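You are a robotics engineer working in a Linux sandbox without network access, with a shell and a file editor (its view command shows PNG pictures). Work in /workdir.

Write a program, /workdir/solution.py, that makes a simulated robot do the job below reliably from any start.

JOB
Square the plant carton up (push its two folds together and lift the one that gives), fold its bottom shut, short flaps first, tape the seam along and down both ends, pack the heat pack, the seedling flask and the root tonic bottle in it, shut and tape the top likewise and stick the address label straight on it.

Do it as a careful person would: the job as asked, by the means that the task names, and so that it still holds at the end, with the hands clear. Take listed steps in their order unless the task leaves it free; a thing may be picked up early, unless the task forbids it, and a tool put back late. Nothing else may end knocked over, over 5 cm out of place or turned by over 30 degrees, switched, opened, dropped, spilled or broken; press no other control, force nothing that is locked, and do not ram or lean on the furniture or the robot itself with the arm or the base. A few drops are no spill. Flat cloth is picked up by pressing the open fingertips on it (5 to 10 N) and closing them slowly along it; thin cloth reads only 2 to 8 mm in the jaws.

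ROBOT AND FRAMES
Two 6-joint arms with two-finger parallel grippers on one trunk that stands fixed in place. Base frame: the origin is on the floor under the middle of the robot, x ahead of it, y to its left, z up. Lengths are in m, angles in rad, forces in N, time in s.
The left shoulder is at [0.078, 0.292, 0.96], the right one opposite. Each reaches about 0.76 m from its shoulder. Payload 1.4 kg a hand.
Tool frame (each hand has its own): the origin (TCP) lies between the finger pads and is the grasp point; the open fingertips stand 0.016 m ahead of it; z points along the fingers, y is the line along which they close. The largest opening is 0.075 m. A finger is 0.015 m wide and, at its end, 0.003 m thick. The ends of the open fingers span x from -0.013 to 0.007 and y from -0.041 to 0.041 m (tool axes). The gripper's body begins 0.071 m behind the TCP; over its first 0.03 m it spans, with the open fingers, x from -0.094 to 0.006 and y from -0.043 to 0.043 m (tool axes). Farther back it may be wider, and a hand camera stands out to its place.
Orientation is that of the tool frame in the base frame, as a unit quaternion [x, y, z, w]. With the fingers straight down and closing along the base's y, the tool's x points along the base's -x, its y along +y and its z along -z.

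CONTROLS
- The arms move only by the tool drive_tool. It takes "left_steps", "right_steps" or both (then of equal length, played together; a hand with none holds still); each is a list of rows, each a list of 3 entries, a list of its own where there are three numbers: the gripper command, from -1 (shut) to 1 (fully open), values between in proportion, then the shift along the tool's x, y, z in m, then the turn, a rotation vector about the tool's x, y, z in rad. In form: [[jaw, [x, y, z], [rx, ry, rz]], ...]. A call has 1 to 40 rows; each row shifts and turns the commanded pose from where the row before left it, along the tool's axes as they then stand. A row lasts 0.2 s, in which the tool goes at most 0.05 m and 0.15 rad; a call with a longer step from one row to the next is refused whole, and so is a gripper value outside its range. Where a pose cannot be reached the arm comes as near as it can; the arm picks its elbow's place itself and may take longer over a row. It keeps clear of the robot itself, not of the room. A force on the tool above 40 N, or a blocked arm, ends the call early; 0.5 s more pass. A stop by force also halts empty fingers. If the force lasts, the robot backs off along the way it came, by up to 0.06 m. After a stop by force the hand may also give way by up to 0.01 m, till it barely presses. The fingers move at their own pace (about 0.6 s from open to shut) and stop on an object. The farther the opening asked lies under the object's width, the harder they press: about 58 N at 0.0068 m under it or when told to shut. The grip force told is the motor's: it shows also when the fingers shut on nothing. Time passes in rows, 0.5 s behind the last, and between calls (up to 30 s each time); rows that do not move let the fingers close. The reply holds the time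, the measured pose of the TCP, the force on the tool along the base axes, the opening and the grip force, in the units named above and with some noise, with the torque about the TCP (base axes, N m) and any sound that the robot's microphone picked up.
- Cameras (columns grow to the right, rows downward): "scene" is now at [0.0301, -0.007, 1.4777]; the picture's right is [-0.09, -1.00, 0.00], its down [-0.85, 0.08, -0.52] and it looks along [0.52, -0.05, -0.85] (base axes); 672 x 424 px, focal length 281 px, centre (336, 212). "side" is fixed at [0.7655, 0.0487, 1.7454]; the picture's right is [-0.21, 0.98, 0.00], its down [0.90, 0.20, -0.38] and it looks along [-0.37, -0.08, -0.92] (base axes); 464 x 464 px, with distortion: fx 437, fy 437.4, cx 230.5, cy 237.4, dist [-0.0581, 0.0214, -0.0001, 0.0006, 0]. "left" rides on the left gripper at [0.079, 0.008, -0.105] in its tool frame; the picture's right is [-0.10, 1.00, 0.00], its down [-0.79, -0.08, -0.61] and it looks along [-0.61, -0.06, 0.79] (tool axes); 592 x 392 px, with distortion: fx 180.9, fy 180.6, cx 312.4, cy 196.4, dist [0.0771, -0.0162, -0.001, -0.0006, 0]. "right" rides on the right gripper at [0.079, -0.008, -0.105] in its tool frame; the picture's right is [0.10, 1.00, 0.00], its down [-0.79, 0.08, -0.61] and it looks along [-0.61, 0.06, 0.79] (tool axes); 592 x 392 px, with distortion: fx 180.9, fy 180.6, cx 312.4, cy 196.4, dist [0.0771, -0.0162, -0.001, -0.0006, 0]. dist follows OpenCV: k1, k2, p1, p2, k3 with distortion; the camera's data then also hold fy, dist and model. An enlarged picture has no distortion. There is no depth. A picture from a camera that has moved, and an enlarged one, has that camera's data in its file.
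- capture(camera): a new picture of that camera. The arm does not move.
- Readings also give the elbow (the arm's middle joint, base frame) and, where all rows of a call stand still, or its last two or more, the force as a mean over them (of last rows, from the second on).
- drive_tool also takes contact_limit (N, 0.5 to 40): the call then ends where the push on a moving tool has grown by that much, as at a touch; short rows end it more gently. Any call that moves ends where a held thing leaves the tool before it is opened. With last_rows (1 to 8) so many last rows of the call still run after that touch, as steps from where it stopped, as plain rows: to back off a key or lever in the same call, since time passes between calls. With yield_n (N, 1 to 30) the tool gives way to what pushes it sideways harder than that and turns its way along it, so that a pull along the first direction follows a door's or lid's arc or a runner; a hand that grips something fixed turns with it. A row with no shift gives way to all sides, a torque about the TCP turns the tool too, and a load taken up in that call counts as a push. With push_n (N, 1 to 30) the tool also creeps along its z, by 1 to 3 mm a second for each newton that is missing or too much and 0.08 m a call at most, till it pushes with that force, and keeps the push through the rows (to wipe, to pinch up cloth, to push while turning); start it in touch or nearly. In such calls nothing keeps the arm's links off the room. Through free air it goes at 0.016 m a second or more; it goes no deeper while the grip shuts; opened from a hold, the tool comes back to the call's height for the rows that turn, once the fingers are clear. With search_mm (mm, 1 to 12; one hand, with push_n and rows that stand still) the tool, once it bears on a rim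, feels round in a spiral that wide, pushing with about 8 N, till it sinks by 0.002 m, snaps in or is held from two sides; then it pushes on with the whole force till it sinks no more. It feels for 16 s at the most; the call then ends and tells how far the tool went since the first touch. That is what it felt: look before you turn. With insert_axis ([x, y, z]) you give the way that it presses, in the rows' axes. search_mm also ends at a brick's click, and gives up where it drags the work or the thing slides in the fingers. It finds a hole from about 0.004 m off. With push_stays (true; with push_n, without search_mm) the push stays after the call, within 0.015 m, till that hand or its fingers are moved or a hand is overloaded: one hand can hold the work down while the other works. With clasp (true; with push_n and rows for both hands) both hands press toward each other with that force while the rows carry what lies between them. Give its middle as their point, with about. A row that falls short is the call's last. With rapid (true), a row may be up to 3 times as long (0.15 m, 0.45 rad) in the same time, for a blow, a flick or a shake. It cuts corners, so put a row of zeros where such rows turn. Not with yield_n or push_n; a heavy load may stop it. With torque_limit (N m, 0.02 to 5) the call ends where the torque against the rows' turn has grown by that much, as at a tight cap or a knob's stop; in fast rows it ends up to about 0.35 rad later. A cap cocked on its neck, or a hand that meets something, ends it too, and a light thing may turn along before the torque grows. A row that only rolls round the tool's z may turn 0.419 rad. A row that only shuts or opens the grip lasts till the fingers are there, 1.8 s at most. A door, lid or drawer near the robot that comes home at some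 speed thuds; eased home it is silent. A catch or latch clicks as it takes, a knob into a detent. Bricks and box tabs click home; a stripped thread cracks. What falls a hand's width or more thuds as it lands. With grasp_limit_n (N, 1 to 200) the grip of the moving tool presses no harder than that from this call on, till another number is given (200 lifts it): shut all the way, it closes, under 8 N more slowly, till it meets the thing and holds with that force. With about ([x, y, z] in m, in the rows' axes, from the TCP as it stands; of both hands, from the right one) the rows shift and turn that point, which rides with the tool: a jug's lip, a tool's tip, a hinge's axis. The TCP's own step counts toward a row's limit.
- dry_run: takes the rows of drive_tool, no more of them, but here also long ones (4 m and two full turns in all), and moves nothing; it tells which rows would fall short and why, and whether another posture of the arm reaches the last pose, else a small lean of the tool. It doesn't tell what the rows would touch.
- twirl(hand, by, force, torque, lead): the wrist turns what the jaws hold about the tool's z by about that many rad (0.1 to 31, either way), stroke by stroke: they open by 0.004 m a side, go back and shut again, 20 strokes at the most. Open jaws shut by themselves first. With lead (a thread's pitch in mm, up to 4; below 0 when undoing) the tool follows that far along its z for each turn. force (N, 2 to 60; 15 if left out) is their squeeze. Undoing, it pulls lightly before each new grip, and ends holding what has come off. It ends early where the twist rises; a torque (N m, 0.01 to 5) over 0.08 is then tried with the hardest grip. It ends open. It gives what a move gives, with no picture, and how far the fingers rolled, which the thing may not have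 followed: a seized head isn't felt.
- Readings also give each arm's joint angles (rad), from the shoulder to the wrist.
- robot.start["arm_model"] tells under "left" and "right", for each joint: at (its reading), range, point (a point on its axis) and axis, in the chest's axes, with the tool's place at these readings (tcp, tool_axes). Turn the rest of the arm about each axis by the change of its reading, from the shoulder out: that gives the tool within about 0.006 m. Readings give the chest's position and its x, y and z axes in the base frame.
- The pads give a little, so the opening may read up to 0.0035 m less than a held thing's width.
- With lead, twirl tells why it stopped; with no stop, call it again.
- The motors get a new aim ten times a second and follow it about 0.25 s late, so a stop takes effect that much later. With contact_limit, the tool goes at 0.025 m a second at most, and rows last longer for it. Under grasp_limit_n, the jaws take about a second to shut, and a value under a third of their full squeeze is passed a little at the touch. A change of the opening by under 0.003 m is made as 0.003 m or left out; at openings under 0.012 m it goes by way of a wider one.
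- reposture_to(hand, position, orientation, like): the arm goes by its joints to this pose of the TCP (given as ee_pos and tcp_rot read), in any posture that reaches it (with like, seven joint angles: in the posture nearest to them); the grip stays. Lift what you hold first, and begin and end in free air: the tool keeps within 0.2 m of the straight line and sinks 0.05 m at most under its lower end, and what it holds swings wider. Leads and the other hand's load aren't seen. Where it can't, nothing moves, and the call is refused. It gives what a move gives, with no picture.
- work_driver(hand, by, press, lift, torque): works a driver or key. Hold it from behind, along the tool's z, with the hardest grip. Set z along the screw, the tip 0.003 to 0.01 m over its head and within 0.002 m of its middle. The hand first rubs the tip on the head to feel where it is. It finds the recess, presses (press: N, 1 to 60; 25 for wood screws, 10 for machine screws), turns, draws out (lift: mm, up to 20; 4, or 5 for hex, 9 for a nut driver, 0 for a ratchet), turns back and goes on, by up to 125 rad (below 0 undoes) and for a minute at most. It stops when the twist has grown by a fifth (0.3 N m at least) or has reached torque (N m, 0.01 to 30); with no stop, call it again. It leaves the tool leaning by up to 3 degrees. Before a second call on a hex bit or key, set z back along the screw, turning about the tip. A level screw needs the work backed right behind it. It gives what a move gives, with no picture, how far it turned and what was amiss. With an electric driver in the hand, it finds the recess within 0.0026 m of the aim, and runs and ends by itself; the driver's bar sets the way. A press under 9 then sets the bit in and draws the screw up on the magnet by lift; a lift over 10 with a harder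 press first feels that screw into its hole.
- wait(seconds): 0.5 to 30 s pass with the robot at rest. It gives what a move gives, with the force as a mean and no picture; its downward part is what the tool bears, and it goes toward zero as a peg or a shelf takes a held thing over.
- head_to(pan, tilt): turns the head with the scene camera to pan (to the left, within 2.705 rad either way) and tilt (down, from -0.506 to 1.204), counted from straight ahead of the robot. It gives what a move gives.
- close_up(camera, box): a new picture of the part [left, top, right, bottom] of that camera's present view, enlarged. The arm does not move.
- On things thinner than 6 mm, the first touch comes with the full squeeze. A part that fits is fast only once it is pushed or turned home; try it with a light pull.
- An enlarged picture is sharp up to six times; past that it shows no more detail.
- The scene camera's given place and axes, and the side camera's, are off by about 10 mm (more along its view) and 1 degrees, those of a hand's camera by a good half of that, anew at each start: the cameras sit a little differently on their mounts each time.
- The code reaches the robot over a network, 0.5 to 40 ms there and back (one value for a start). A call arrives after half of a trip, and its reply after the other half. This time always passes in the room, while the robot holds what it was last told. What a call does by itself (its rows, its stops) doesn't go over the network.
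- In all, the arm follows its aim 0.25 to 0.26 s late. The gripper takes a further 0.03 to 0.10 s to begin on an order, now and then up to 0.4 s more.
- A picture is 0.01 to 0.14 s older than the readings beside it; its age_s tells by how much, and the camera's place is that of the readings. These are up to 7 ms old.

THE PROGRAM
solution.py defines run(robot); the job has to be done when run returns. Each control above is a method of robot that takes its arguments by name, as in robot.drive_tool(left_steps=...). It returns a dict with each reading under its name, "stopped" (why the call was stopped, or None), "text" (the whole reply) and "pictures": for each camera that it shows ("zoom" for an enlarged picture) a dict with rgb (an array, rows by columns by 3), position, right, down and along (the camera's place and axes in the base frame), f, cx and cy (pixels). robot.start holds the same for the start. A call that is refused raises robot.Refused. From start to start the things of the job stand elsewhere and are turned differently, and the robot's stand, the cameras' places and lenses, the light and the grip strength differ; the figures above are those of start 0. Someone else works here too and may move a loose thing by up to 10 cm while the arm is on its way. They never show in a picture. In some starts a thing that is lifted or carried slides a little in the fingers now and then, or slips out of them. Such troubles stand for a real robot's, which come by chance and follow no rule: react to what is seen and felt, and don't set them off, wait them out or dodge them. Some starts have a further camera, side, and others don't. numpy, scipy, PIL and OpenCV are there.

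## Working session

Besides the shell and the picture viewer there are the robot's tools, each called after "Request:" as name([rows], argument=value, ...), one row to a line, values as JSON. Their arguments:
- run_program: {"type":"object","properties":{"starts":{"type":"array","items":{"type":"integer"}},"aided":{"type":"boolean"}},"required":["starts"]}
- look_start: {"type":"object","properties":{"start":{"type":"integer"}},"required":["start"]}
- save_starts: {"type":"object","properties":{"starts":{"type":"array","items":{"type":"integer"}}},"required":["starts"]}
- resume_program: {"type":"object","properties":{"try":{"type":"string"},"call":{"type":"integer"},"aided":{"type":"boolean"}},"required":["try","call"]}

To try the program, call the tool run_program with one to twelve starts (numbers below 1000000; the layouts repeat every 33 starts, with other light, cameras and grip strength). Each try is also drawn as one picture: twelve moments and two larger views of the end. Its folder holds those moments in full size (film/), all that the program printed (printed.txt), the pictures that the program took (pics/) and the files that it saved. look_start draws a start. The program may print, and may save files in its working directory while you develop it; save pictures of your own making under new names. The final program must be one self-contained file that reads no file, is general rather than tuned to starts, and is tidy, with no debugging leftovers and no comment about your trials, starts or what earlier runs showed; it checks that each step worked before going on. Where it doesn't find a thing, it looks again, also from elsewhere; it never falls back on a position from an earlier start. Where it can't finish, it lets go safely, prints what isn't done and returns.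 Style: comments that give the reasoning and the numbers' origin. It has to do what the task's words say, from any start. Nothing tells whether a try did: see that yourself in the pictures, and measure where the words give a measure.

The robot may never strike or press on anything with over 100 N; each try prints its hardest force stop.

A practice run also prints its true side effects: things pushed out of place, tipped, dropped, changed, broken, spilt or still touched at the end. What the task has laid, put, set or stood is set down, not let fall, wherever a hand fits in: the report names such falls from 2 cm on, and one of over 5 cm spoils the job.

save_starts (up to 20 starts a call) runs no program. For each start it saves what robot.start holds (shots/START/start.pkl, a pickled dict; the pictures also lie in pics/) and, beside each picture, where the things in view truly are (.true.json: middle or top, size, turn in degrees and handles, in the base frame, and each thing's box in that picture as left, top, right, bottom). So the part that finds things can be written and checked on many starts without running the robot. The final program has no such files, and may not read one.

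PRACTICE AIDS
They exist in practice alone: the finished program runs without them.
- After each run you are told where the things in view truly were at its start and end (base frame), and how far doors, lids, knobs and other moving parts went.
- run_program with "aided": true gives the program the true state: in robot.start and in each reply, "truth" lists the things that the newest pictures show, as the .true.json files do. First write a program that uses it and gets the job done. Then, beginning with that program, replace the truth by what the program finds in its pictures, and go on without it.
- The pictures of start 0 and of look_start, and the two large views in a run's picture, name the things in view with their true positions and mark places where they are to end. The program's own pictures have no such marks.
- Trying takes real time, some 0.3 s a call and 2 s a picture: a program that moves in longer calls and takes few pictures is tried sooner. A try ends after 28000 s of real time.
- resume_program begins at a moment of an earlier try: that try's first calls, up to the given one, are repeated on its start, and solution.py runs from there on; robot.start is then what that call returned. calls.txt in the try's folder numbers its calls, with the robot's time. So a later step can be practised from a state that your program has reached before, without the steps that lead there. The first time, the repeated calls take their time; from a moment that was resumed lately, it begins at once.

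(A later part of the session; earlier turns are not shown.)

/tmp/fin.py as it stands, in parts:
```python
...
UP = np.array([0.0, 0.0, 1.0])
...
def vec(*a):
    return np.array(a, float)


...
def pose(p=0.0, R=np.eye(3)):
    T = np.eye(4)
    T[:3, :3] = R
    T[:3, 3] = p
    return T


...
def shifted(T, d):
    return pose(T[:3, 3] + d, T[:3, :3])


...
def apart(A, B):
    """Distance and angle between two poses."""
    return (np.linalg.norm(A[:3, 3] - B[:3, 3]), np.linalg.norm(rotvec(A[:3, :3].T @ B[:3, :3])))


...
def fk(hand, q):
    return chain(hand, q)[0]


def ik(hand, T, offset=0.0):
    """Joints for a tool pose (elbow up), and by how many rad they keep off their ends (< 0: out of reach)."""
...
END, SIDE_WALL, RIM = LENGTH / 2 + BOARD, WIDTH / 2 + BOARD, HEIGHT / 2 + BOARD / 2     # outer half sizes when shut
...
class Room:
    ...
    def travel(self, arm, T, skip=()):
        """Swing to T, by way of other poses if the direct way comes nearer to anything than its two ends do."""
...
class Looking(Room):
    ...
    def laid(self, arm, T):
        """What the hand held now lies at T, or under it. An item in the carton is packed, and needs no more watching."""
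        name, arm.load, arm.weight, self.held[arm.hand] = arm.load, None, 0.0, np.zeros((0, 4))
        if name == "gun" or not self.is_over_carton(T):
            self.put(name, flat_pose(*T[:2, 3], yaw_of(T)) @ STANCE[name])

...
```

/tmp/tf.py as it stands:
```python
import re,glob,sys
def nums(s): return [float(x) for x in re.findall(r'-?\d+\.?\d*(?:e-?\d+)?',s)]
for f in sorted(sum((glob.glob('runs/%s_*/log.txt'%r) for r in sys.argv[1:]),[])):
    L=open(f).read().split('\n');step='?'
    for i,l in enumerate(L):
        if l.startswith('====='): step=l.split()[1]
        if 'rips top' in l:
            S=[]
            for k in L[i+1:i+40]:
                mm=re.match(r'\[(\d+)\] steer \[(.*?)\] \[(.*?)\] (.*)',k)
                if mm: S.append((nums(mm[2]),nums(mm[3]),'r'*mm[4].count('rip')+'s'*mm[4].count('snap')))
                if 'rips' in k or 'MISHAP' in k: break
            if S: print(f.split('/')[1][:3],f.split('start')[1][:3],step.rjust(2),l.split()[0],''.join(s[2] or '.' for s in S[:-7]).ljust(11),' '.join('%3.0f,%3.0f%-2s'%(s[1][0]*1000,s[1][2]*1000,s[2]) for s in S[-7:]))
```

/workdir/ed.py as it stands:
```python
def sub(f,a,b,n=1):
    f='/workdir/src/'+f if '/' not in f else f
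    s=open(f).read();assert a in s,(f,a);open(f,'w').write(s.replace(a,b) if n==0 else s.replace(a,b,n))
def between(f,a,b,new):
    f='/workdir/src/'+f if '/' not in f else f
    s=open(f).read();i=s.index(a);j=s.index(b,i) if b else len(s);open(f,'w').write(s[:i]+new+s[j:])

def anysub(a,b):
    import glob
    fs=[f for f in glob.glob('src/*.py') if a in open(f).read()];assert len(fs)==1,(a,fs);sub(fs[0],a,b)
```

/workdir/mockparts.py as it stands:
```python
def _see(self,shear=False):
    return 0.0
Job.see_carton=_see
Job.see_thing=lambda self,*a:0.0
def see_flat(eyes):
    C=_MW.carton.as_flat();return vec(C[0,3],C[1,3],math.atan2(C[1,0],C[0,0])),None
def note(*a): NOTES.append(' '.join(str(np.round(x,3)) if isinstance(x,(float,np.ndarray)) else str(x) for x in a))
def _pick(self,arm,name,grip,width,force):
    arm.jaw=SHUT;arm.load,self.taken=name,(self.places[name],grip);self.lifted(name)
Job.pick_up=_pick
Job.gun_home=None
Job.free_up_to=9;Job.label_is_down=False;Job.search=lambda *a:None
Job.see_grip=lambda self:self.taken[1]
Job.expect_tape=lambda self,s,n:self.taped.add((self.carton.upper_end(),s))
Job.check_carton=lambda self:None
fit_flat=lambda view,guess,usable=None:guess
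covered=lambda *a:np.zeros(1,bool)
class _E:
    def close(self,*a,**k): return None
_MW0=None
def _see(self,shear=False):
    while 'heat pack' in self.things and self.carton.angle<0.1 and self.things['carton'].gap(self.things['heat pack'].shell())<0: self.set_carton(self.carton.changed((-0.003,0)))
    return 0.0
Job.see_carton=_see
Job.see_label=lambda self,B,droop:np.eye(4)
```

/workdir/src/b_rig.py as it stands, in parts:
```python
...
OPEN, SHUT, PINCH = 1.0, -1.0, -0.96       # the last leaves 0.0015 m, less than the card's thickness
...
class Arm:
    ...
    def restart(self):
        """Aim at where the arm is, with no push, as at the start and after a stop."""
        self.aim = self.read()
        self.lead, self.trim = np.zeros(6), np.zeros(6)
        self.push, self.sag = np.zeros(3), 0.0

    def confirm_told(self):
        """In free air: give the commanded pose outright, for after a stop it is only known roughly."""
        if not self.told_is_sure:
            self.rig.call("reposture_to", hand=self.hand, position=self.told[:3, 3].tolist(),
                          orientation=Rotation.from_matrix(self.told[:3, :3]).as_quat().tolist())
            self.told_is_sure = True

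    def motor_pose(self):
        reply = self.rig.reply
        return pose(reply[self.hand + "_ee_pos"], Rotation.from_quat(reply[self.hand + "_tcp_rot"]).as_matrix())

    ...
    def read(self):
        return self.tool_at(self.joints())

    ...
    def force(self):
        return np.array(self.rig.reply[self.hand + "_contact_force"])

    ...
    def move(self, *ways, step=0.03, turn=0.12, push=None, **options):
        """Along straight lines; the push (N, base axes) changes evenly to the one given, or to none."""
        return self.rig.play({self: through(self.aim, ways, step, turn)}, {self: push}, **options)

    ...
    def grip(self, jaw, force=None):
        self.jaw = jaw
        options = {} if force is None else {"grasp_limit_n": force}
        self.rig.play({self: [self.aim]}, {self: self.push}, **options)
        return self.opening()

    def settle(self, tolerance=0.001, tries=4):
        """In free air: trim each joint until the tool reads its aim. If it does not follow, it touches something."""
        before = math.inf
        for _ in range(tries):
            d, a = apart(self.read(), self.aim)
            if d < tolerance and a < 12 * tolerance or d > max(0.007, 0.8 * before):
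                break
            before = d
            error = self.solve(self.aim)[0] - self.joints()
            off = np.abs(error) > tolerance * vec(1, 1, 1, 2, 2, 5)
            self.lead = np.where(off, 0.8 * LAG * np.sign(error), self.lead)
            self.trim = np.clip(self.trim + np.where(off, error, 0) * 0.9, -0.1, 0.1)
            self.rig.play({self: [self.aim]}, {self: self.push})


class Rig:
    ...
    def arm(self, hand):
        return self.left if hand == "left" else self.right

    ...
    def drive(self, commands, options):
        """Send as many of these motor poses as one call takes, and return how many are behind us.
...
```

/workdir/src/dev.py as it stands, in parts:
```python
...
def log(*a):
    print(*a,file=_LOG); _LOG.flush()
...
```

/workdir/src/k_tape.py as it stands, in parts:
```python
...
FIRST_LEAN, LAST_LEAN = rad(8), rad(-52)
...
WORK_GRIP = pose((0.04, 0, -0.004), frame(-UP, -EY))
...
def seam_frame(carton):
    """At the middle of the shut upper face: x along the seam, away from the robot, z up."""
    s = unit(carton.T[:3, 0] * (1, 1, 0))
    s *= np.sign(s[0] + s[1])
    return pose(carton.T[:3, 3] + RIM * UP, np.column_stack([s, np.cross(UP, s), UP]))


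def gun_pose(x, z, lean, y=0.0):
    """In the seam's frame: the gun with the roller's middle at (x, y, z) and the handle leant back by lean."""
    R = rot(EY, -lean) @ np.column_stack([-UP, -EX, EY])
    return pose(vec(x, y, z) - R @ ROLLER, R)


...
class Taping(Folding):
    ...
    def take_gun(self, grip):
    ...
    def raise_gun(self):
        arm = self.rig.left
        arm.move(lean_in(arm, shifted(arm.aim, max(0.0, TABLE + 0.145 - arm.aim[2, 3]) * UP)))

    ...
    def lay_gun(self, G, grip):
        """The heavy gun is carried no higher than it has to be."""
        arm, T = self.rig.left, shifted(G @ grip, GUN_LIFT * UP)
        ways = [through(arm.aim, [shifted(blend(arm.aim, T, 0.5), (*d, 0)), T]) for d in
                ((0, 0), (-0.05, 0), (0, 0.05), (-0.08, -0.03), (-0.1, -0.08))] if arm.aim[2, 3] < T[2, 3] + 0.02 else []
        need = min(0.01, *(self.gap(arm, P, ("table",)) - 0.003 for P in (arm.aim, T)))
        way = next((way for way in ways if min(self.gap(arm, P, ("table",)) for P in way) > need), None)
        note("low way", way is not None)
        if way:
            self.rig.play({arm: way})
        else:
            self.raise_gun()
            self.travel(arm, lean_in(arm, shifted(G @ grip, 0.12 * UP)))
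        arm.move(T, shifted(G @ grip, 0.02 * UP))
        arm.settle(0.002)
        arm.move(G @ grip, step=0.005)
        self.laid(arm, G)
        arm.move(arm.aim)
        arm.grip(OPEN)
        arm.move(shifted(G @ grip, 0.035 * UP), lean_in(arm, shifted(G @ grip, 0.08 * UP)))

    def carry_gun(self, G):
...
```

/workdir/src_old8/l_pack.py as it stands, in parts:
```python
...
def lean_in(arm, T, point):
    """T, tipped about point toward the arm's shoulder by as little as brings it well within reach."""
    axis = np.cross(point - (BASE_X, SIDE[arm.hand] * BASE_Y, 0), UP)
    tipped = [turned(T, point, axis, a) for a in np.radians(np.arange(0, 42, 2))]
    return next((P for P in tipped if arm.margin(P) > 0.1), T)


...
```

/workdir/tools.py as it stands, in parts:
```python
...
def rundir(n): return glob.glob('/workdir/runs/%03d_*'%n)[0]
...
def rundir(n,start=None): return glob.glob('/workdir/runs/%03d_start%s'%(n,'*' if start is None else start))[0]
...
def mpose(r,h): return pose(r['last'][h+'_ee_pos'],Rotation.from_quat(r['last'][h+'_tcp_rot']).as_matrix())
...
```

```bash
cd /workdir && python3 - <<'E'
exec(open('ed.py').read())
sub('k_tape.py','''        self.laid(arm, G)
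        arm.move(arm.aim)
        arm.grip(OPEN)
        arm.move(shifted(G @ grip, 0.035 * UP), lean_in(arm, shifted(G @ grip, 0.08 * UP)))
''','''        self.laid(arm, G)
        arm.ease()
        arm.grip(OPEN)
        arm.move(shifted(arm.aim, 0.035 * UP), lean_in(arm, shifted(arm.aim, 0.08 * UP)))
''')
sub('b_rig.py','''    def settle(self, tolerance''','''    def ease(self):
        """A load that has slid down in the jaws lands early. The arm must not press on it, or it would drop as they open."""
        if self.read()[2, 3] > self.aim[2, 3] + 0.008:
            self.restart()
        self.move(self.aim)

    def settle(self, tolerance''')
E
cat src/l_pack.py | sed -n 1,257p
```

```text
# -------------------------------------------------------------------- packing
# Hand and camera together are 0.2 m long, and the carton 0.22 m. To reach its floor with the heat pack, the hand
# goes in lengthwise. Flask and bottle are tall enough for the camera to stay outside, over a long flap; they stand
# at mid-length, where the short flaps pass them by as they are creased.

ITEM_GRIP = 12          # N
PACKING_HEADING = rad(-37)      # of the carton's length: straight away from the left shoulder


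def item_grip(name, slope, back, depth):
    """In the item's frame: the fingertips this far back from its middle and under its top."""
    return tip_pose(vec(-back, 0, HALF[name][2] - depth), pointing(0, rad(slope), math.pi), TIP_MIDDLE)


def width_at(name, grip):
    """The item's width in this grip: the bottle is narrower at its cap."""
    return 0.023 if name == "bottle" and grip is PACKING[name][0] else 2 * HALF[name][1]


def side_grip(slope, roll):
    """For a fallen flask or bottle: astride its middle, the fingers leaning toward its foot by slope."""
    return tip_pose(vec(0.009, 0, -0.004), pointing(0, rad(slope), rad(roll)), TIP_MIDDLE)


def pushed(I, spot, d):
    """Where the heat pack comes to lie when this spot of it is pushed along d; its corners, 0.05 m out, take the friction."""
    for _ in range(8):
        lever = np.cross(UP, I[:3, :3] @ spot)
        turn = lever @ d / 8 / (0.05 ** 2 + lever @ lever)
        I = pose(I[:3, 3] + d / 8 - turn * lever, rot(UP, turn) @ I[:3, :3])
    return I


# For each item: the grip, and the item's place in a frame on the carton's floor.
PACKING = {"heat pack": (item_grip("heat pack", 72, 0.025, 0.015), pose((0.058, -0.02, 0.018), rot(EX, rad(-8)))),
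           "flask": (item_grip("flask", 93, 0, 0.016), pose((-0.002, 0.038, 0.040), rot(UP, rad(-90)))),
           "bottle": (item_grip("bottle", 90, 0, 0.013), pose((-0.014, -0.04, 0.043), rot(UP, rad(90))))}


class Packing(Taping):
    """The left hand puts the items in from above; those that stand too far off for that are fetched nearer first."""

    def floor(self):
        return shifted(level_frame(self.carton, 1), (TABLE + BOARD - self.carton.T[2, 3]) * UP)

    def room_at(self, arm, T, *skip):
        """The room at T and on the way up from it. The fingers alone may come close to the table."""
        if arm.margin(T) < 0.04:
            return -1.0
        body = self.balls(arm, T)[len(self.held[arm.hand]) + FINGER_BALLS:]
        return min((body[:, 2] - body[:, 3]).min() - TABLE,
                   *(self.gap(arm, P, ("table", "arm", *skip), MAX_OPENING) for P in (T, self.above(arm, T, 0.03), self.above(arm, T, 0.06))))

    def above(self, arm, T, height):
        return lean_in(arm, shifted(T, height * UP))

    def plan_take(self, name, grips, skews=(0,)):
        """The room, the tool's pose and the grip for taking this item; of equal ones, the first grip."""
        arm, I, best = self.rig.left, self.things[name].T, (-1.0, None, None)
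        turns = np.arange(0, 360, 12) if self.things[name].is_round else np.add.outer(skews, (0, 180)).ravel()
        for grip in grips:
            for turn in np.radians(turns):
                T = I @ pose(R=rot(UP, turn)) @ grip
                P = lean_in(arm, T)
                tilt = apart(P, T)[1]
                if tilt < rad(7):
                    best = max(best, (min(self.room_at(arm, P), 0.008) + 0.001 * min(arm.margin(P), 0.5) - 0.01 * tilt, P, grip), key=lambda b: b[0])
            if best[0] > 0.008:
                break
        return best

    def take(self, name, T, grip):
        arm, held = self.rig.left, inv(self.places[name]) @ T
        arm.jaw, arm.push_at = OPEN, TIP_MIDDLE
        height = 0.16 if name == "flask" else 0.08      # in the hand's shadow its cap is as grey as the table
        T = self.reach_for(name, arm, lambda: (self.above(arm, self.places[name] @ held, height), self.places[name] @ held))
        arm.move(self.above(arm, T, 0.03))
        self.close_in(arm, name, T)
        self.pick_up(arm, name, grip, width_at(name, grip), ITEM_GRIP)
        self.held["left"] = placed_balls(inv(grip), shape_of(name, pose()).shell())
        arm.move(self.above(arm, T, 0.03), self.above(arm, T, 0.06), step=0.015)

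    def set_down(self, name, I, grip, height, shove=np.zeros(3)):
        """Lower the item from this height to its place I, shove it on, let go of it with little play, and rise again.

        If the hand is held up on its way down, it tries a little to the item's side that faces the robot.
        """
        arm = self.rig.left
        for aside in (0, 0.008, 0.008):
            I = shifted(I, -aside * unit(vec(I[0, 3] - BASE_X, I[1, 3] - BASE_Y, 0)))
            way = [lean_in(arm, shifted(I @ grip, h * UP), I[:3, 3] + h * UP) for h in np.linspace(height, 0, 7)]
            self.travel(arm, way[0])
            arm.move(way[1])
            arm.settle(0.002)
            if DEBUG: DEBUG("over")
            arm.move(*way[2:], step=0.012)
            note("down", name, arm.read()[:3, 3] - arm.aim[:3, 3])
            if arm.read()[2, 3] - arm.aim[2, 3] < 0.013:
                break
            arm.move(*way[-2::-1], step=0.02)
        else:
            raise Mishap("the %s does not get down to its place" % name)
        arm.settle(0.002, 2)
        arm.move_by(shove - 0.002 * UP, step=0.004)
        if DEBUG: DEBUG("in")
        if arm.opening() < 0.01:
            raise Mishap("the %s has slipped from the jaws" % name)
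        self.laid(arm, I)
        arm.grip(jaw_for(arm.opening() + 0.011))
        if arm.is_squeezing():
            arm.grip(jaw_for(arm.opening() + 0.008))
        arm.move(*way[-2::-1], step=0.02)

    def free_spot(self, name, grip, stored, stances):
        """The room and the item's pose at a spot far to the left, where this grip can set it down in one of these stances.

        It must be possible to take it again from there, and those that are stored too.
        """
        arm, best = self.rig.left, (-1.0, None, -1.0)
        others = [t for other, t in self.things.items() if other != name]
        hands = [self.balls(arm, self.plan_take(other, [PACKING[other][0]])[1], MAX_OPENING) for other in stored]
        middles = [np.array([(*t.T[:3, 3], t.half[1] + 0.005)]) for t in others if t.is_round]
        for y in self.bench_edge - np.arange(0.035, 0.2, 0.02):
            for x, stance in product(np.arange(self.table_edge + 0.04, 0.6, 0.02), stances):
                F, worth = flat_pose(x, y, math.atan2(y - BASE_Y, x - BASE_X)), 0.1 * y - 0.02 * abs(x - (0.55 if name == "heat pack" else 0.3))
                I, item = F @ stance, shape_of(name, F @ stance)
                again = I @ side_grip(45, 0) if has_fallen(I) else F @ STANCE[name] @ PACKING[name][0]
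                room = min(0.015, arm.margin(again) / 8 + 0.005, arm.margin(I @ grip) / 8)
                if room > 0 and room + worth > best[0]:
                    room = min(room, clearance(item.shell(), others) - 0.005, *map(item.gap, hands + middles))
                if room > -0.01 and room + worth > best[0]:
                    room = min(room, *(self.room_at(arm, lean_in(arm, T), name) for T in (I @ grip, again)))
                    best = max(best, (room + worth, I, room), key=lambda b: b[0])
        note("spot", name, best[1] is not None and best[1][:2, 3], best[2])
        return best[2], best[1]

    def plan_fetch(self, name):
        """The room, the tool's pose, the grip, and the stances in which the item may be set down."""
        if has_fallen(self.places[name]):
            return (-1.0,) if name == "heat pack" else self.plan_righting(name)
        grips = [item_grip(name, slope, back, depth) for slope in (70, 60, 50, 42, 35, 28) for back, depth in
                 (((0, 0.03), (0, 0.042)) if self.things[name].is_round else ((0.02, 0.016), (0, 0.016), (-0.02, 0.016)))]
        return (*self.plan_take(name, grips, (0, -12, 12)), [STANCE[name]])

    def plan_righting(self, name):
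        """Fingers that come from its lid's side can stand it up. If it lies wrong for that, it is first turned round."""
        upright = [pose(R=rot(UP, a)) @ STANCE[name] for a in np.radians((0, 40, -40, 65, -65, 90, -90))]
        round_about = [pose(R=rot(UP, a)) @ FALLEN[name] for a in np.radians((180, 150, -150, 120, -120))]
        best = (-1.0,)
        for slopes, stances in (((45, 35, 55, 28), upright), ((0, 20, -20, -40, -55), round_about)):
            for grip in (side_grip(slope, roll) for slope in slopes for roll in (0, 180)):
                T = self.places[name] @ grip
                if (room := self.room_at(self.rig.left, T)) > max(best[0], 0):
                    best = max(best, (min(room, self.free_spot(name, grip, [], stances)[0]), T, grip, stances), key=lambda b: b[0])
                if best[0] > 0.005:
                    return best
        return best

    def pushing_pose(self, point, d):
        """An arm, and the pose from which its shut fingertips can push this point of the heat pack along d."""
        item, fingers = self.things["heat pack"], hand_balls(0.0)
        for arm in self.rig.arms:
            bearing = math.atan2(point[1] - SIDE[arm.hand] * BASE_Y, point[0] - BASE_X)
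            for slope, roll in ((s, r) for s in (60, 50, 42, 36, 31, 27) for r in (180, 135, -135, 105, -105)):
                T = tip_pose(point - 0.003 * UP, pointing(bearing, rad(slope), rad(roll)))
                back = next((b for b in np.arange(0.01, 0.06, 0.004) if item.gap(placed_balls(shifted(T, -b * unit(d)), fingers)) > 0.005), 1.0)
                T, stroke = shifted(T, -back * unit(d)), d + 0.008 * unit(d)
                way = [shifted(T, s) for s in (0.03 * UP, *np.linspace(0 * d, stroke, 4))]
                skips = [("arm", "heat pack")] * 2 + [("arm", "heat pack", "carton")] * 3      # the flat carton is pushed along
                if min(map(arm.margin, way)) > 0.06 and min(self.gap(arm, P, skip, 0.0) for P, skip in zip(way, skips)) > 0.004:
                    return arm, T, stroke
        return None

    def heat_pack_strokes(self):
        """The spots on it and the strokes that would help, the best first."""
        I, (a, b, c) = self.places["heat pack"], HALF["heat pack"]
        others = [t for name, t in self.things.items() if name not in ("heat pack", "carton")]
        if has_fallen(I):       # from standing on its edge it tips over at a push high up
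            return sorted(((vec(u, 0.02 * I[2, 1], s * c), -0.03 * s * I[:3, 2]) for s in (-1, 1) for u in (0, -0.02, 0.02)),
                          key=lambda stroke: -min(0.03, clearance(shape_of("heat pack", shifted(I, 1.5 * stroke[1])).shell(), others)))

        def cost(I):
            x, y = I[:2, 3] - (BASE_X, BASE_Y)
            crowded = max(0, 0.035 - clearance(shape_of("heat pack", I).shell(), others))
            return math.hypot(x, y) + 0.1 * math.sin(yaw_of(I) - math.atan2(y, x)) ** 2 + 3 * crowded

        spots = [(vec(u, s * b, 0), -s * EY) for s in (-1, 1) for u in (-0.034, -0.024, -0.012, 0, 0.012, 0.024, 0.034)]
        spots += [(vec(s * a, u, 0), -s * EX) for s in (-1, 1) for u in (-0.016, 0, 0.016)]
        strokes = [(spot, length * I[:3, :3] @ rot(UP, rad(slant)) @ inward)
                   for spot, inward in spots for slant in (-35, 0, 35) for length in (0.03, 0.05, 0.07)]
        gains = [cost(I) - cost(pushed(I, *stroke)) for stroke in strokes]
        # Near a corner the fingertips often slip off, so such a stroke counts half.
        ranked = sorted(zip(gains, strokes), key=lambda s: -s[0] * (0.5 if np.linalg.norm(s[1][0]) > math.hypot(0.03, b) else 1))
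        return [stroke for gain, stroke in ranked if gain > 0.005]

    def nudge_heat_pack(self):
        """Where it lies too far off and crosswise for the jaws, push it nearer and round. Returns whether there was a way."""
        I = self.places["heat pack"]
        for spot, d in self.heat_pack_strokes():
            if plan := self.pushing_pose(apply(I, spot), d):
                break
        else:
            return False
        arm, T, stroke = plan
        note("nudge", arm.hand, I[:2, 3], math.degrees(yaw_of(I)), spot, d, math.degrees(yaw_of(pushed(I, spot, d))))
        arm.jaw, arm.push_at, held = SHUT, TIP_MIDDLE, inv(I) @ T
        T = self.reach_for("heat pack", arm, lambda: (self.above(arm, self.places["heat pack"] @ held, 0.07), self.places["heat pack"] @ held))
        arm.move(shifted(T, 0.025 * UP))
        arm.settle(0.002)
        arm.move(T, step=0.008)
        arm.settle(0.002, 2)
        if DEBUG: DEBUG("nudge")
        arm.move_by(stroke, step=0.006, push=0.5 * unit(d))
        if DEBUG: DEBUG("nudged")
        self.put("heat pack", pushed(self.places["heat pack"], spot, d))
        arm.move(self.above(arm, shifted(arm.aim, -0.006 * unit(d)), 0.04), step=0.012)
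        return True

    def in_the_way(self, edge):
        """The items that do not stand to the left of edge, or not so that the packing grip can take them."""
        return [name for name in ITEMS if name in self.places and
                (has_fallen(self.places[name]) or self.things[name].points()[:, 1].min() < edge
                 or self.plan_take(name, [PACKING[name][0]])[0] < 0.004)]

    def clear_table(self, edge):
        for _ in range(16):
            plans = {name: self.plan_fetch(name) for name in self.in_the_way(edge)}
            stored = [name for name in ITEMS if name in self.places and name not in plans]
            if not plans:
                return True
            name = max(plans, key=lambda name: round(plans[name][0], 3) + 0.001 * self.places[name][1, 3])
            note("fetch", name, plans[name][0])
            if plans[name][0] > 0.002:
                _, T, grip, stances = plans[name]
                I = self.free_spot(name, grip, stored, stances)[1]
                if I is None:
                    break
                self.take(name, T, grip)
                self.set_down(name, I, grip, 0.06)
            elif not ("heat pack" in plans and self.nudge_heat_pack()):
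                break
            self.look_round()
        return False

    def pack(self, name):
        grip, place = PACKING[name]
        self.bring_carton(PACKING_SPOT, PACKING_HEADING, 0.025, rad(10))
        self.open_short_flaps()
        self.clear_table(0.0)
        room, T, _ = self.plan_take(name, [grip])
        if room < -0.004 or has_fallen(self.places[name]):
            raise Mishap("the hand finds no room at the %s" % name)
        self.take(name, T, grip)
        shove = 0.014 * (name == "heat pack") * self.floor()[:3, 0]       # against the far wall, to leave the bottle room
        self.set_down(name, self.floor() @ place, grip, 0.21, shove)
```

```bash
cd /workdir && ./md 140 249 7 1 ""
```

```text
resume try runs/140_start249 call 491
```

Request:
resume_program(try="runs/140_start249", call=491)

```text
start 249: the program ran to its end; ended at 1580 s after 501 calls; force stops 0; side effects: mo gun is still touched; picture: runs/143_start249/film.png
truly, at the start (base frame, m): heat pack middle [0.587, 0.308, 0.751], turned -7.0 degrees; plant carton inside top [0.426, 0.137, 0.818], turned -100.0 degrees; seedling flask middle [0.386, 0.306, 0.779], turned 151.0 degrees; root tonic bottle middle [0.68, 0.108, 0.781], turned -26.0 degrees; address label middle [0.424, -0.217, 0.815], turned -93.0 degrees; plant carton left bottom flap middle [0.392, 0.179, 0.748], turned to 0.0 degrees (shut 90.0, open 0.0); plant carton front bottom flap middle [0.382, 0.146, 0.742], turned to 0.0 degrees (shut 90.0, open 0.0); label feeder middle [0.45, -0.219, 0.777], turned -93.0 degrees; plant carton left wall middle [0.481, 0.163, 0.748], turned to 2.0 degrees (shut 90.0, open 0.0); pot deck middle [0.518, -0.545, 0.754], turned -2.0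 degrees; green tape gun middle [0.499, 0.428, 0.769], turned -2.0 degrees; plant carton back bottom flap middle [0.355, -0.002, 0.751], turned to 0.0 degrees (shut 90.0, open 0.0); plant carton left top flap middle [0.569, 0.147, 0.748], turned to 0.0 degrees (shut 90.0, open 0.0); plant carton right bottom flap middle [0.352, -0.037, 0.744], turned to -0.0 degrees (shut 90.0, open 0.0); plant carton front top flap middle [0.567, 0.111, 0.742], turned to 0.0 degrees (shut 90.0, open 0.0); plant carton back wall middle [0.447, -0.019, 0.751], turned to 178.0 degrees (shut 90.0, open 0.0)
truly, at the end (base frame, m): plant carton middle [0.394, 0.102, 0.871], turned -143.0 degrees; heat pack middle [0.555, 0.43, 0.751], turned 15.0 degrees; plant carton inside top [0.44, 0.041, 0.921], turned -143.0 degrees; seedling flask middle [0.338, 0.431, 0.779], turned 178.0 degrees; root tonic bottle middle [0.438, 0.429, 0.781], turned 16.0 degrees; address label middle [0.424, -0.217, 0.815], turned -93.0 degrees; green tape gun middle [0.235, 0.715, 0.883], turned -12.0 degrees; plant carton back bottom flap middle [0.472, 0.007, 0.95], turned to 53.3 degrees (shut 90.0, open 0.0); plant carton front bottom flap middle [0.413, 0.078, 0.95], turned to 53.3 degrees (shut 90.0, open 0.0); plant carton left bottom flap middle [0.502, 0.085, 0.923], turned to 90.6 degrees (shut 90.0, open 0.0); plant carton right bottom flap middle [0.383, -0.001, 0.924], turned to 89.4 degrees (shut 90.0, open 0.0); plant carton back wall middle [0.491, -0.018, 0.871], turned to 88.1 degrees (shut 90.0, open 0.0); plant carton right wall middle [0.353, -0.025, 0.871], turned to 91.9 degrees (shut 90.0, open 0.0); plant carton left top flap middle [0.532, 0.109, 0.782], turned to 0.0 degrees (shut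 90.0, open 0.0); plant carton back top flap middle [0.49, -0.017, 0.778], turned to 1.3 degrees (shut 90.0, open 0.0); plant carton front top flap middle [0.395, 0.101, 0.778], turned to 1.3 degrees (shut 90.0, open 0.0)
truly, parts that move: plant carton left bottom flap turns from 90 (shut) to 0 (open) degrees: 0 at the start, 0 to 90.9 on the way, 90.6 at the end; plant carton front bottom flap turns from 90 (shut) to 0 (open) degrees: 0 at the start, 0 to 90.4 on the way, 53.3 at the end; plant carton left wall turns from 90 (shut) to 0 (open) degrees: 2 at the start, 2 to 92.4 on the way, 91.9 at the end; plant carton back bottom flap turns from 90 (shut) to 0 (open) degrees: 0 at the start, 0 to 90.4 on the way, 53.3 at the end; plant carton left top flap turns from 90 (shut) to 0 (open) degrees: 0 at the start, 0 to 0 on the way, 0 at the end; plant carton right bottom flap turns from 90 (shut) to 0 (open) degrees: -0 at the start, -0 to 90.7 on the way, 89.4 at the end; plant carton front top flap turns from 90 (shut) to 0 (open) degrees: 0 at the start, -2.2 to 2.6 on the way, 1.3 at the end; plant carton back wall turns from 90 (shut) to 0 (open) degrees: 178 at the start, 87.6 to 178 on the way, 88.1 at the end
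EXC <run_path>.Mishap: the carton has slid along with the holding hand
```

```bash
cd /workdir && grep -E "MISHAP|!!|rips|dragged|Trace|Error|slide" runs/143_start249/log.txt | cut -c1-140; python3 /tmp/tf.py 143; ./md 140 247 7 1 ""
```

```text
[519] dragged 0.006250000000000089 26.71352110243459 [ 0.0437  0.0046 -0.0054]
  !! call 525 drive_tool stopped in row 2 (left hand): the arm was blocked; the commanded pose is now the measured one []
  !! call 528 drive_tool stopped in row 2 (left hand): the arm was blocked; the commanded pose is now the measured one []
  !! call 534 drive_tool stopped in row 2 (left hand): the arm was blocked; the commanded pose is now the measured one []
[537] MISHAP stopped in row 2 (left hand): the arm was blocked; the commanded pose is now the measured one
  !! call 548 drive_tool stopped in row 2 (left hand): the arm was blocked; the commanded pose is now the measured one []
[565] slide [0.42  0.045] 0.47123889803846897 0.02
[610] dragged 0.019103956778257547 29.291831180523296 [ 0.0395  0.0044 -0.0047]
  !! call 611 drive_tool stopped in row 40 (left hand): the arm was blocked; the commanded pose is now the measured one []
  !! call 614 drive_tool stopped in row 7 (left hand): the arm was blocked; the commanded pose is now the measured one []
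  !! call 619 drive_tool stopped in row 2 (left hand): the arm was blocked; the commanded pose is now the measured one []
  !! call 625 drive_tool stopped in row 2 (left hand): the arm was blocked; the commanded pose is now the measured one []
[628] MISHAP stopped in row 2 (left hand): the arm was blocked; the commanded pose is now the measured one
  !! call 631 drive_tool stopped in row 2 (left hand): the arm was blocked; the commanded pose is now the measured one []
[656] slide [0.42  0.045] 0.47123889803846897 0.017252413326699075
[701] dragged 0.0235273451705163 32.156620156177404 [ 0.0377  0.0057 -0.005 ]
  !! call 703 drive_tool stopped in row 10 (left hand): the arm was blocked; the commanded pose is now the measured one []
  !! call 708 drive_tool stopped in row 2 (left hand): the arm was blocked; the commanded pose is now the measured one []
  !! call 718 drive_tool stopped in row 2 (left hand): the arm was blocked; the commanded pose is now the measured one []
[721] MISHAP stopped in row 2 (left hand): the arm was blocked; the commanded pose is now the measured one
  !! call 724 drive_tool stopped in row 2 (left hand): the arm was blocked; the commanded pose is now the measured one []
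[749] slide [0.42  0.045] 0.47123889803846897 0.019864926650534104
[786] dragged 0.027787370595284466 32.15662015617741 [ 0.0393  0.0068 -0.0053]
[788] MISHAP the carton has slid along with the holding hand
[808] slide [0.42  0.045] 0.47123889803846897 0.02
[853] dragged 0.03843502313228958 33.875493541569874 [ 0.0368  0.0117 -0.0052]
[855] MISHAP the carton has slid along with the holding hand
[875] slide [0.42  0.045] 0.47123889803846897 0.02
[920] dragged 0.027932914811025777 33.016056848873646 [ 0.0385  0.0072 -0.0056]
[922] MISHAP the carton has slid along with the holding hand
[942] slide [0.42  0.045] 0.47123889803846897 0.02
[988] dragged 0.03740510273349246 35.88084582452775 [ 0.0356  0.0066 -0.0046]
[990] MISHAP the carton has slid along with the holding hand
Traceback (most recent call last):
resume try runs/140_start247 call 365
```

```bash
cd /workdir && cat > /tmp/b6.py <<'E'
import sys
exec(open('tools.py').read())
np.set_printoptions(precision=3,suppress=True,linewidth=200)
R=rundir(int(sys.argv[1]),sys.argv[2]);a,b=int(sys.argv[3]),int(sys.argv[4])
rec=pickle.load(open(R+'/rec.pkl','rb'));h='left';p=None
for r in rec:
    L=r['last']
    if a<=r['n']<=b and r['name'] in('drive_tool','reposture_to'):
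        st=r['args'].get('left_steps');M=mpose(r,h)
        if st:
            T=r['told'][h].copy();qs=[ik(h,T)[0]]
            for x in st: T=T@pose(x[1],Rotation.from_rotvec(x[2]).as_matrix());qs.append(ik(h,T)[0])
            print(r['n'],'B' if r['r'].get('stopped') else ' ',len(st),'move',(qs[-2]-qs[0])[:3],'taut',(qs[-1]-qs[-2])[:3],'lag',(qs[-1]-ik(h,M)[0])[:4],'err %.3f'%apart(T,M)[0],L['left_contact_force'])
        else: print(r['n'],r['name'],L['left_contact_force'])
E
python3 /tmp/b6.py 143 249 520 536; python3 /tmp/b6.py 143 249 614 626
```

```text
520   40 move [-2.486 -1.506  0.958] taut [-0.     0.004 -0.014] lag [-0.009 -0.021 -0.029 -0.092] err 0.042 [2.2, 1.6, -6.7]
521   6 move [-0.053  0.444  0.169] taut [-0.    -0.018 -0.014] lag [-0.002 -0.019 -0.021 -0.106] err 0.043 [1.8, -0.2, -5.0]
523   3 move [-0.01   0.252 -0.155] taut [ 0.    -0.018  0.004] lag [-0.009 -0.016 -0.034 -0.103] err 0.048 [0.2, 0.7, -5.9]
524   2 move [-0.004  0.024 -0.006] taut [ 0.    -0.015  0.002] lag [-0.005 -0.022 -0.036 -0.097] err 0.050 [-0.2, 2.4, -6.6]
525 B 2 move [ 0.009 -0.007 -0.004] taut [0.    0.002 0.002] lag [ 0.004 -0.035 -0.051 -0.186] err 0.083 [-0.9, 0.4, -0.9]
526 reposture_to [0.1, -1.3, -9.8]
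527 drive_tool [0.3, 0.6, -7.6]
528 B 2 move [ 0.    -0.011 -0.003] taut [-0.     0.002  0.002] lag [ 0.003 -0.038 -0.048 -0.189] err 0.084 [0.4, 0.5, -0.3]
529 reposture_to [1.3, -1.9, -9.5]
530 drive_tool [0.6, -2.0, -5.8]
531   5 move [ 0.083  0.022 -0.004] taut [ 0.    -0.018  0.004] lag [ 0.005 -0.02  -0.032 -0.104] err 0.049 [-1.9, 2.9, -5.5]
532   2 move [ 0.01  -0.007  0.016] taut [-0.002  0.004 -0.014] lag [ 0.01  -0.021 -0.033 -0.094] err 0.048 [-2.2, 0.0, -6.1]
533   2 move [0.019 0.001 0.01 ] taut [-0.002 -0.001 -0.011] lag [ 0.019 -0.019 -0.034 -0.102] err 0.053 [-5.4, 2.9, -8.4]
534 B 2 move [ 0.008  0.017 -0.008] taut [ 0.    -0.018  0.002] lag [ 0.03  -0.028 -0.053 -0.213] err 0.095 [-1.2, 1.7, -1.2]
535   14 move [-0.052 -0.311 -0.372] taut [0.    0.004 0.004] lag [ 0.028  0.042 -0.076  0.01 ] err 0.022 [-0.1, -1.2, -7.8]
536 drive_tool [-1.6, -1.4, -6.8]
614 B 7 move [-0.07   0.413  0.174] taut [ 0.    -0.018 -0.014] lag [-0.002 -0.022 -0.033 -0.198] err 0.072 [0.2, 0.6, -1.6]
615 reposture_to [-1.2, 2.4, -5.8]
616 drive_tool [0.1, -0.3, -4.6]
618   3 move [ 0.02   0.252 -0.174] taut [-0.    -0.018  0.004] lag [-0.002 -0.014 -0.036 -0.103] err 0.048 [0.8, 2.7, -6.9]
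619 B 2 move [-0.012  0.026 -0.009] taut [ 0.    -0.015  0.002] lag [ 0.001 -0.029 -0.049 -0.184] err 0.080 [-0.6, 0.2, -1.0]
620 reposture_to [0.8, -1.8, -6.5]
621 drive_tool [-0.4, -0.6, -6.4]
622   5 move [ 0.087 -0.011  0.019] taut [-0.     0.004 -0.014] lag [ 0.004 -0.024 -0.04  -0.088] err 0.050 [-4.2, 2.2, -6.6]
623   2 move [ 0.01   0.027 -0.01 ] taut [-0.002 -0.018  0.004] lag [ 0.012 -0.019 -0.038 -0.107] err 0.053 [-2.4, 1.9, -8.3]
624   2 move [ 0.018  0.023 -0.007] taut [-0.002 -0.018  0.004] lag [ 0.018 -0.021 -0.036 -0.106] err 0.056 [-2.6, -1.1, -5.5]
625 B 2 move [ 0.01   0.015 -0.007] taut [-0.002 -0.018  0.004] lag [ 0.028 -0.032 -0.05  -0.207] err 0.094 [-0.2, 1.0, -1.4]
626   14 move [-0.082 -0.318 -0.35 ] taut [-0.     0.004  0.004] lag [ 0.026  0.033 -0.078  0.019] err 0.023 [0.5, 0.0, -7.4]
```

```bash
cd /workdir && cat > exp/blk3.py <<'E'
def main(w):
    w.take_gun(WORK_GRIP);w.raise_gun()
    rig=w.rig;arm=rig.left
    w.seam=seam_frame(w.carton)
    T=w.seam@gun_pose(-END-0.05,-0.03,FIRST_LEAN,0.02)@w.taken[1]
    try: w.travel(arm,T)
    except Mishap as e: log('travel',e)
    q0=ik('left',arm.told)[0]
    def P(a,b=None): return fk('left',q0+vec(0,a,a if b is None else b,0,0,0))
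    def go(rows):
        t0=rig.reply['time']
        try: rig.drive({arm:rows},{})
        except Mishap as e: pass
        if rig.reply['stopped']:
            dt=rig.reply['time']-t0-0.2*len(rows)
            arm.told=P(0);arm.told_is_sure=False;arm.confirm_told();return 'B%.1f'%dt
        return '%.0f/%.1f'%(1000*apart(arm.told,arm.motor_pose())[0],np.linalg.norm(arm.force()))
    for still in (0,2):
        for back in (0.0,0.008,0.016,0.024,0.032):
            res=[]
            for i in range(4):
                a=go([P(-0.03)]*2)
                res.append(a+'>'+go([P(0.02),P(0.02)]+[P(0.02-back)]*(1+still)))
            log('RES',still,back,' '.join(res))
    res=[]
    for i in range(6):
        go([P(-0.03)]*2);arm.told=P(0.02);arm.told_is_sure=False
        try: arm.confirm_told();res.append('%.0f/%.1f'%(1000*apart(arm.told,arm.motor_pose())[0],np.linalg.norm(arm.force())))
        except Mishap: res.append('B');arm.told=P(0);arm.told_is_sure=False;arm.confirm_told()
    log('RES reposture',' '.join(res))
E
./mk exp/blk3.py 140 7 249
```

```text
resume try runs/140_start249 call 491
```

Request:
resume_program(try="runs/140_start249", call=491)

```text
start 249: the program ran to its end; ended at 977 s after 132 calls; force stops 0; side effects: mo gun is still touched; picture: runs/144_start249/film.png
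truly, at the start (base frame, m): heat pack middle [0.587, 0.308, 0.751], turned -7.0 degrees; plant carton inside top [0.426, 0.137, 0.818], turned -100.0 degrees; seedling flask middle [0.386, 0.306, 0.779], turned 151.0 degrees; root tonic bottle middle [0.68, 0.108, 0.781], turned -26.0 degrees; address label middle [0.424, -0.217, 0.815], turned -93.0 degrees; plant carton left bottom flap middle [0.392, 0.179, 0.748], turned to 0.0 degrees (shut 90.0, open 0.0); plant carton front bottom flap middle [0.382, 0.146, 0.742], turned to 0.0 degrees (shut 90.0, open 0.0); label feeder middle [0.45, -0.219, 0.777], turned -93.0 degrees; plant carton left wall middle [0.481, 0.163, 0.748], turned to 2.0 degrees (shut 90.0, open 0.0); pot deck middle [0.518, -0.545, 0.754], turned -2.0 degrees; green tape gun middle [0.499, 0.428, 0.769], turned -2.0 degrees; plant carton back bottom flap middle [0.355, -0.002, 0.751], turned to 0.0 degrees (shut 90.0, open 0.0); plant carton left top flap middle [0.569, 0.147, 0.748], turned to 0.0 degrees (shut 90.0, open 0.0); plant carton right bottom flap middle [0.352, -0.037, 0.744], turned to -0.0 degrees (shut 90.0, open 0.0); plant carton front top flap middle [0.567, 0.111, 0.742], turned to 0.0 degrees (shut 90.0, open 0.0); plant carton back wall middle [0.447, -0.019, 0.751], turned to 178.0 degrees (shut 90.0, open 0.0)
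truly, at the end (base frame, m): plant carton middle [0.407, 0.116, 0.871], turned -152.0 degrees; heat pack middle [0.555, 0.43, 0.751], turned 15.0 degrees; plant carton inside top [0.443, 0.048, 0.921], turned -152.0 degrees; seedling flask middle [0.338, 0.431, 0.779], turned 178.0 degrees; root tonic bottle middle [0.438, 0.429, 0.781], turned 16.0 degrees; address label middle [0.424, -0.217, 0.815], turned -93.0 degrees; green tape gun middle [0.217, -0.027, 1.01], turned 50.0 degrees; plant carton right bottom flap middle [0.376, 0.012, 0.924], turned to 89.2 degrees (shut 90.0, open 0.0); plant carton right wall middle [0.342, -0.005, 0.871], turned to 88.1 degrees (shut 90.0, open 0.0); plant carton front bottom flap middle [0.419, 0.094, 0.956], turned to 39.9 degrees (shut 90.0, open 0.0); plant carton back bottom flap middle [0.463, 0.0, 0.956], turned to 39.8 degrees (shut 90.0, open 0.0); plant carton right top flap middle [0.342, -0.005, 0.782], turned to 0.2 degrees (shut 90.0, open 0.0); plant carton back wall middle [0.474, -0.022, 0.871], turned to 91.9 degrees (shut 90.0, open 0.0); plant carton left bottom flap middle [0.506, 0.082, 0.923], turned to 90.9 degrees (shut 90.0, open 0.0); plant carton front top flap middle [0.407, 0.116, 0.778], turned to 0.4 degrees (shut 90.0, open 0.0); pot deck middle [0.518, -0.545, 0.754], turned -2.0 degrees
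truly, parts that move: plant carton left bottom flap turns from 90 (shut) to 0 (open) degrees: 0 at the start, 0 to 90.9 on the way, 90.9 at the end; plant carton front bottom flap turns from 90 (shut) to 0 (open) degrees: 0 at the start, 0 to 39.9 on the way, 39.9 at the end; plant carton left wall turns from 90 (shut) to 0 (open) degrees: 2 at the start, 2 to 2 on the way, 2 at the end; plant carton back bottom flap turns from 90 (shut) to 0 (open) degrees: 0 at the start, 0 to 39.8 on the way, 39.8 at the end; plant carton left top flap turns from 90 (shut) to 0 (open) degrees: 0 at the start, 0 to 0 on the way, 0 at the end; plant carton right bottom flap turns from 90 (shut) to 0 (open) degrees: -0 at the start, -0 to 89.2 on the way, 89.2 at the end; plant carton front top flap turns from 90 (shut) to 0 (open) degrees: 0 at the start, 0 to 0.4 on the way, 0.4 at the end; plant carton back wall turns from 90 (shut) to 0 (open) degrees: 178 at the start, 91.9 to 178 on the way, 91.9 at the end
```

```bash
cd /workdir && grep -E "RES|TXT|travel|Error" runs/144_start249/log.txt | cut -c1-330
```

```text
RES 0 0.0 53/10.2>B1.0 50/6.3>B1.0 50/7.0>B1.0 52/7.3>34/2.3
RES 0 0.008 54/6.7>40/3.8 54/7.7>39/4.5 48/7.5>B1.0 B1.0>41/5.3
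RES 0 0.016 51/8.1>45/5.9 47/8.6>B1.0 50/6.7>44/5.5 48/7.7>42/6.0
RES 0 0.024 51/7.2>B1.1 50/6.5>49/9.4 48/7.2>50/7.3 51/6.3>B1.1
RES 0 0.032 48/6.9>B1.1 50/6.3>53/10.3 50/7.1>53/8.4 51/6.7>53/8.9
RES 2 0.0 48/6.5>B1.0 B1.1>B1.0 49/6.3>32/1.3 50/9.3>32/2.5
RES 2 0.008 49/8.2>37/3.8 48/7.4>36/3.7 53/7.0>41/4.6 49/6.9>B1.0
RES 2 0.016 B1.0>B1.0 50/6.7>B1.0 53/8.6>B1.0 50/8.9>45/5.8
RES 2 0.024 B1.0>B1.0 49/5.9>48/6.1 50/7.4>B1.0 50/6.3>50/6.1
RES 2 0.032 B1.0>52/7.7 51/8.0>B1.0 B1.0>52/7.3 B1.0>53/7.3
RES reposture 32/0.9 34/2.5 33/1.9 32/1.1 34/4.0 30/3.3
```

```bash
cd /workdir && grep -E "dragged|slide" runs/140_start249/log.txt | cut -c1-100 | head -14; grep -E "^\[(78[0-9]|77[0-9]|76[5-9]|84[0-9]|85[0-3])\]" runs/143_start249/log.txt | cut -c1-110; ./tl 143 249 840 853 | cut -c1-120
```

```text
[178] slide flat [0, 0] 0.007163489946148016
[191] slide flat [0, 0] 0.007163489946148016
[204] slide flat [0, 0] 0.007163489946148016
[303] slide flat [0, 0] 0.007163489946148016
[520] dragged 0.013008606262392197 28.14591559026165 [ 0.0441  0.0095 -0.0049]
[560] slide [0.432 0.045] 0.47123889803846897 0.02
[601] dragged 0.014831879155952354 29.005352282957883 [ 0.0407  0.0029 -0.0057]
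[645] slide [0.432 0.045] 0.47123889803846897 0.02
[683] dragged 0.01792589977425424 30.437746770784937 [ 0.0413  0.0052 -0.0053]
[728] slide [0.432 0.045] 0.47123889803846897 0.02
[775] dragged 0.02470386651762113 31.010704565915766 [ 0.0395  0.0065 -0.0047]
[910] slide [0.46 0.01] -0.6457718232379019 0.02
[1008] slide [0.48 0.  ] 1.5707963267948966 0.02
[1098] dragged 0.005599021878749111 30.724225668350353 [ 0.0439  0.0001 -0.0055]
[765] see gun left [0.1285 0.7032] -13.63338241504417 share 0.76 moved 0.0049
[767] last look gun 0.651685393258427 0.005577167604702601
[768] close in [-0.0017  0.001   0.0005]
[771] pick gun 0.0217 0.022
[775] carton False [0.4212 0.0431 0.871 ] 90.0 [36974] fill 0.988 off 0.0024
[778] shutting [ 0.0428 -0.002   0.0188]
[779] shutting [ 0.0426 -0.0002  0.006 ]
[780] shutting [ 0.0433 -0.0011 -0.0027]
[781] shutting [ 0.044   0.0009 -0.003 ]
[782] shutting [ 0.0439 -0.0005 -0.0039]
[783] shut [ 0.0439 -0.0004 -0.0038]
[785] held [ 0.0494  0.0009 -0.0053]
[786] carton False [0.4344 0.0387 0.871 ] 90.0 [33720] fill 0.968 off 0.0278
[786] dragged 0.027787370595284466 32.15662015617741 [ 0.0393  0.0068 -0.0053]
[788] MISHAP the carton has slid along with the holding hand
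[789] mishap l tip [0.3496 0.6196 0.8867] m-a [-0.  0.  1.] a0.1 F [ 1.   1.4 -5.5] op 0.0217
[789] mishap r tip [0.464  0.0652 1.0257] m-a [-1.  0. -3.] a0.5 F [-7.7 -1.6 -3.6] op 0.0745
[845] shutting [ 0.0416 -0.0033  0.0189]
[846] shutting [ 0.0414 -0.001   0.0062]
[847] shutting [ 0.0415 -0.0009 -0.003 ]
[848] shutting [ 0.0416  0.0011 -0.0035]
[849] shutting [ 0.0418 -0.0004 -0.004 ]
[850] shut [ 0.0419 -0.0006 -0.0038]
[852] held [ 0.0507  0.0007 -0.0052]
[853] carton False [0.4412 0.035  0.871 ] 90.0 [33679] fill 0.970 off 0.0384
[853] dragged 0.03843502313228958 33.875493541569874 [ 0.0368  0.0117 -0.0052]
840  r1 0.466 0.067 1.010 F[-2,-1,-3] o75 
841  r1 0.466 0.067 1.021 F[-4,-4,-5] o75 
842  r1 0.465 0.069 1.019 F[8,7,4] o75 
843  r1 0.465 0.065 1.011 F[4,4,3] o75 
844  r4 0.466 0.065 0.995 F[-3,-3,-2] o75 
845  r3 0.461 0.062 0.969 F[10,10,10] o75 
846  r4 0.460 0.064 0.957 F[4,3,10] o75 
847  r2 0.460 0.064 0.947 F[-4,-4,7] o54 
848  r1 0.459 0.066 0.947 F[-4,-4,7] o46 
849  r1 0.460 0.065 0.946 F[-6,-5,10] o46 
850 wait 
851  r21 0.471 0.052 0.946 F[-8,-2,10] o75 
852  r1 0.471 0.052 0.945 F[0,0,14] o75 
```

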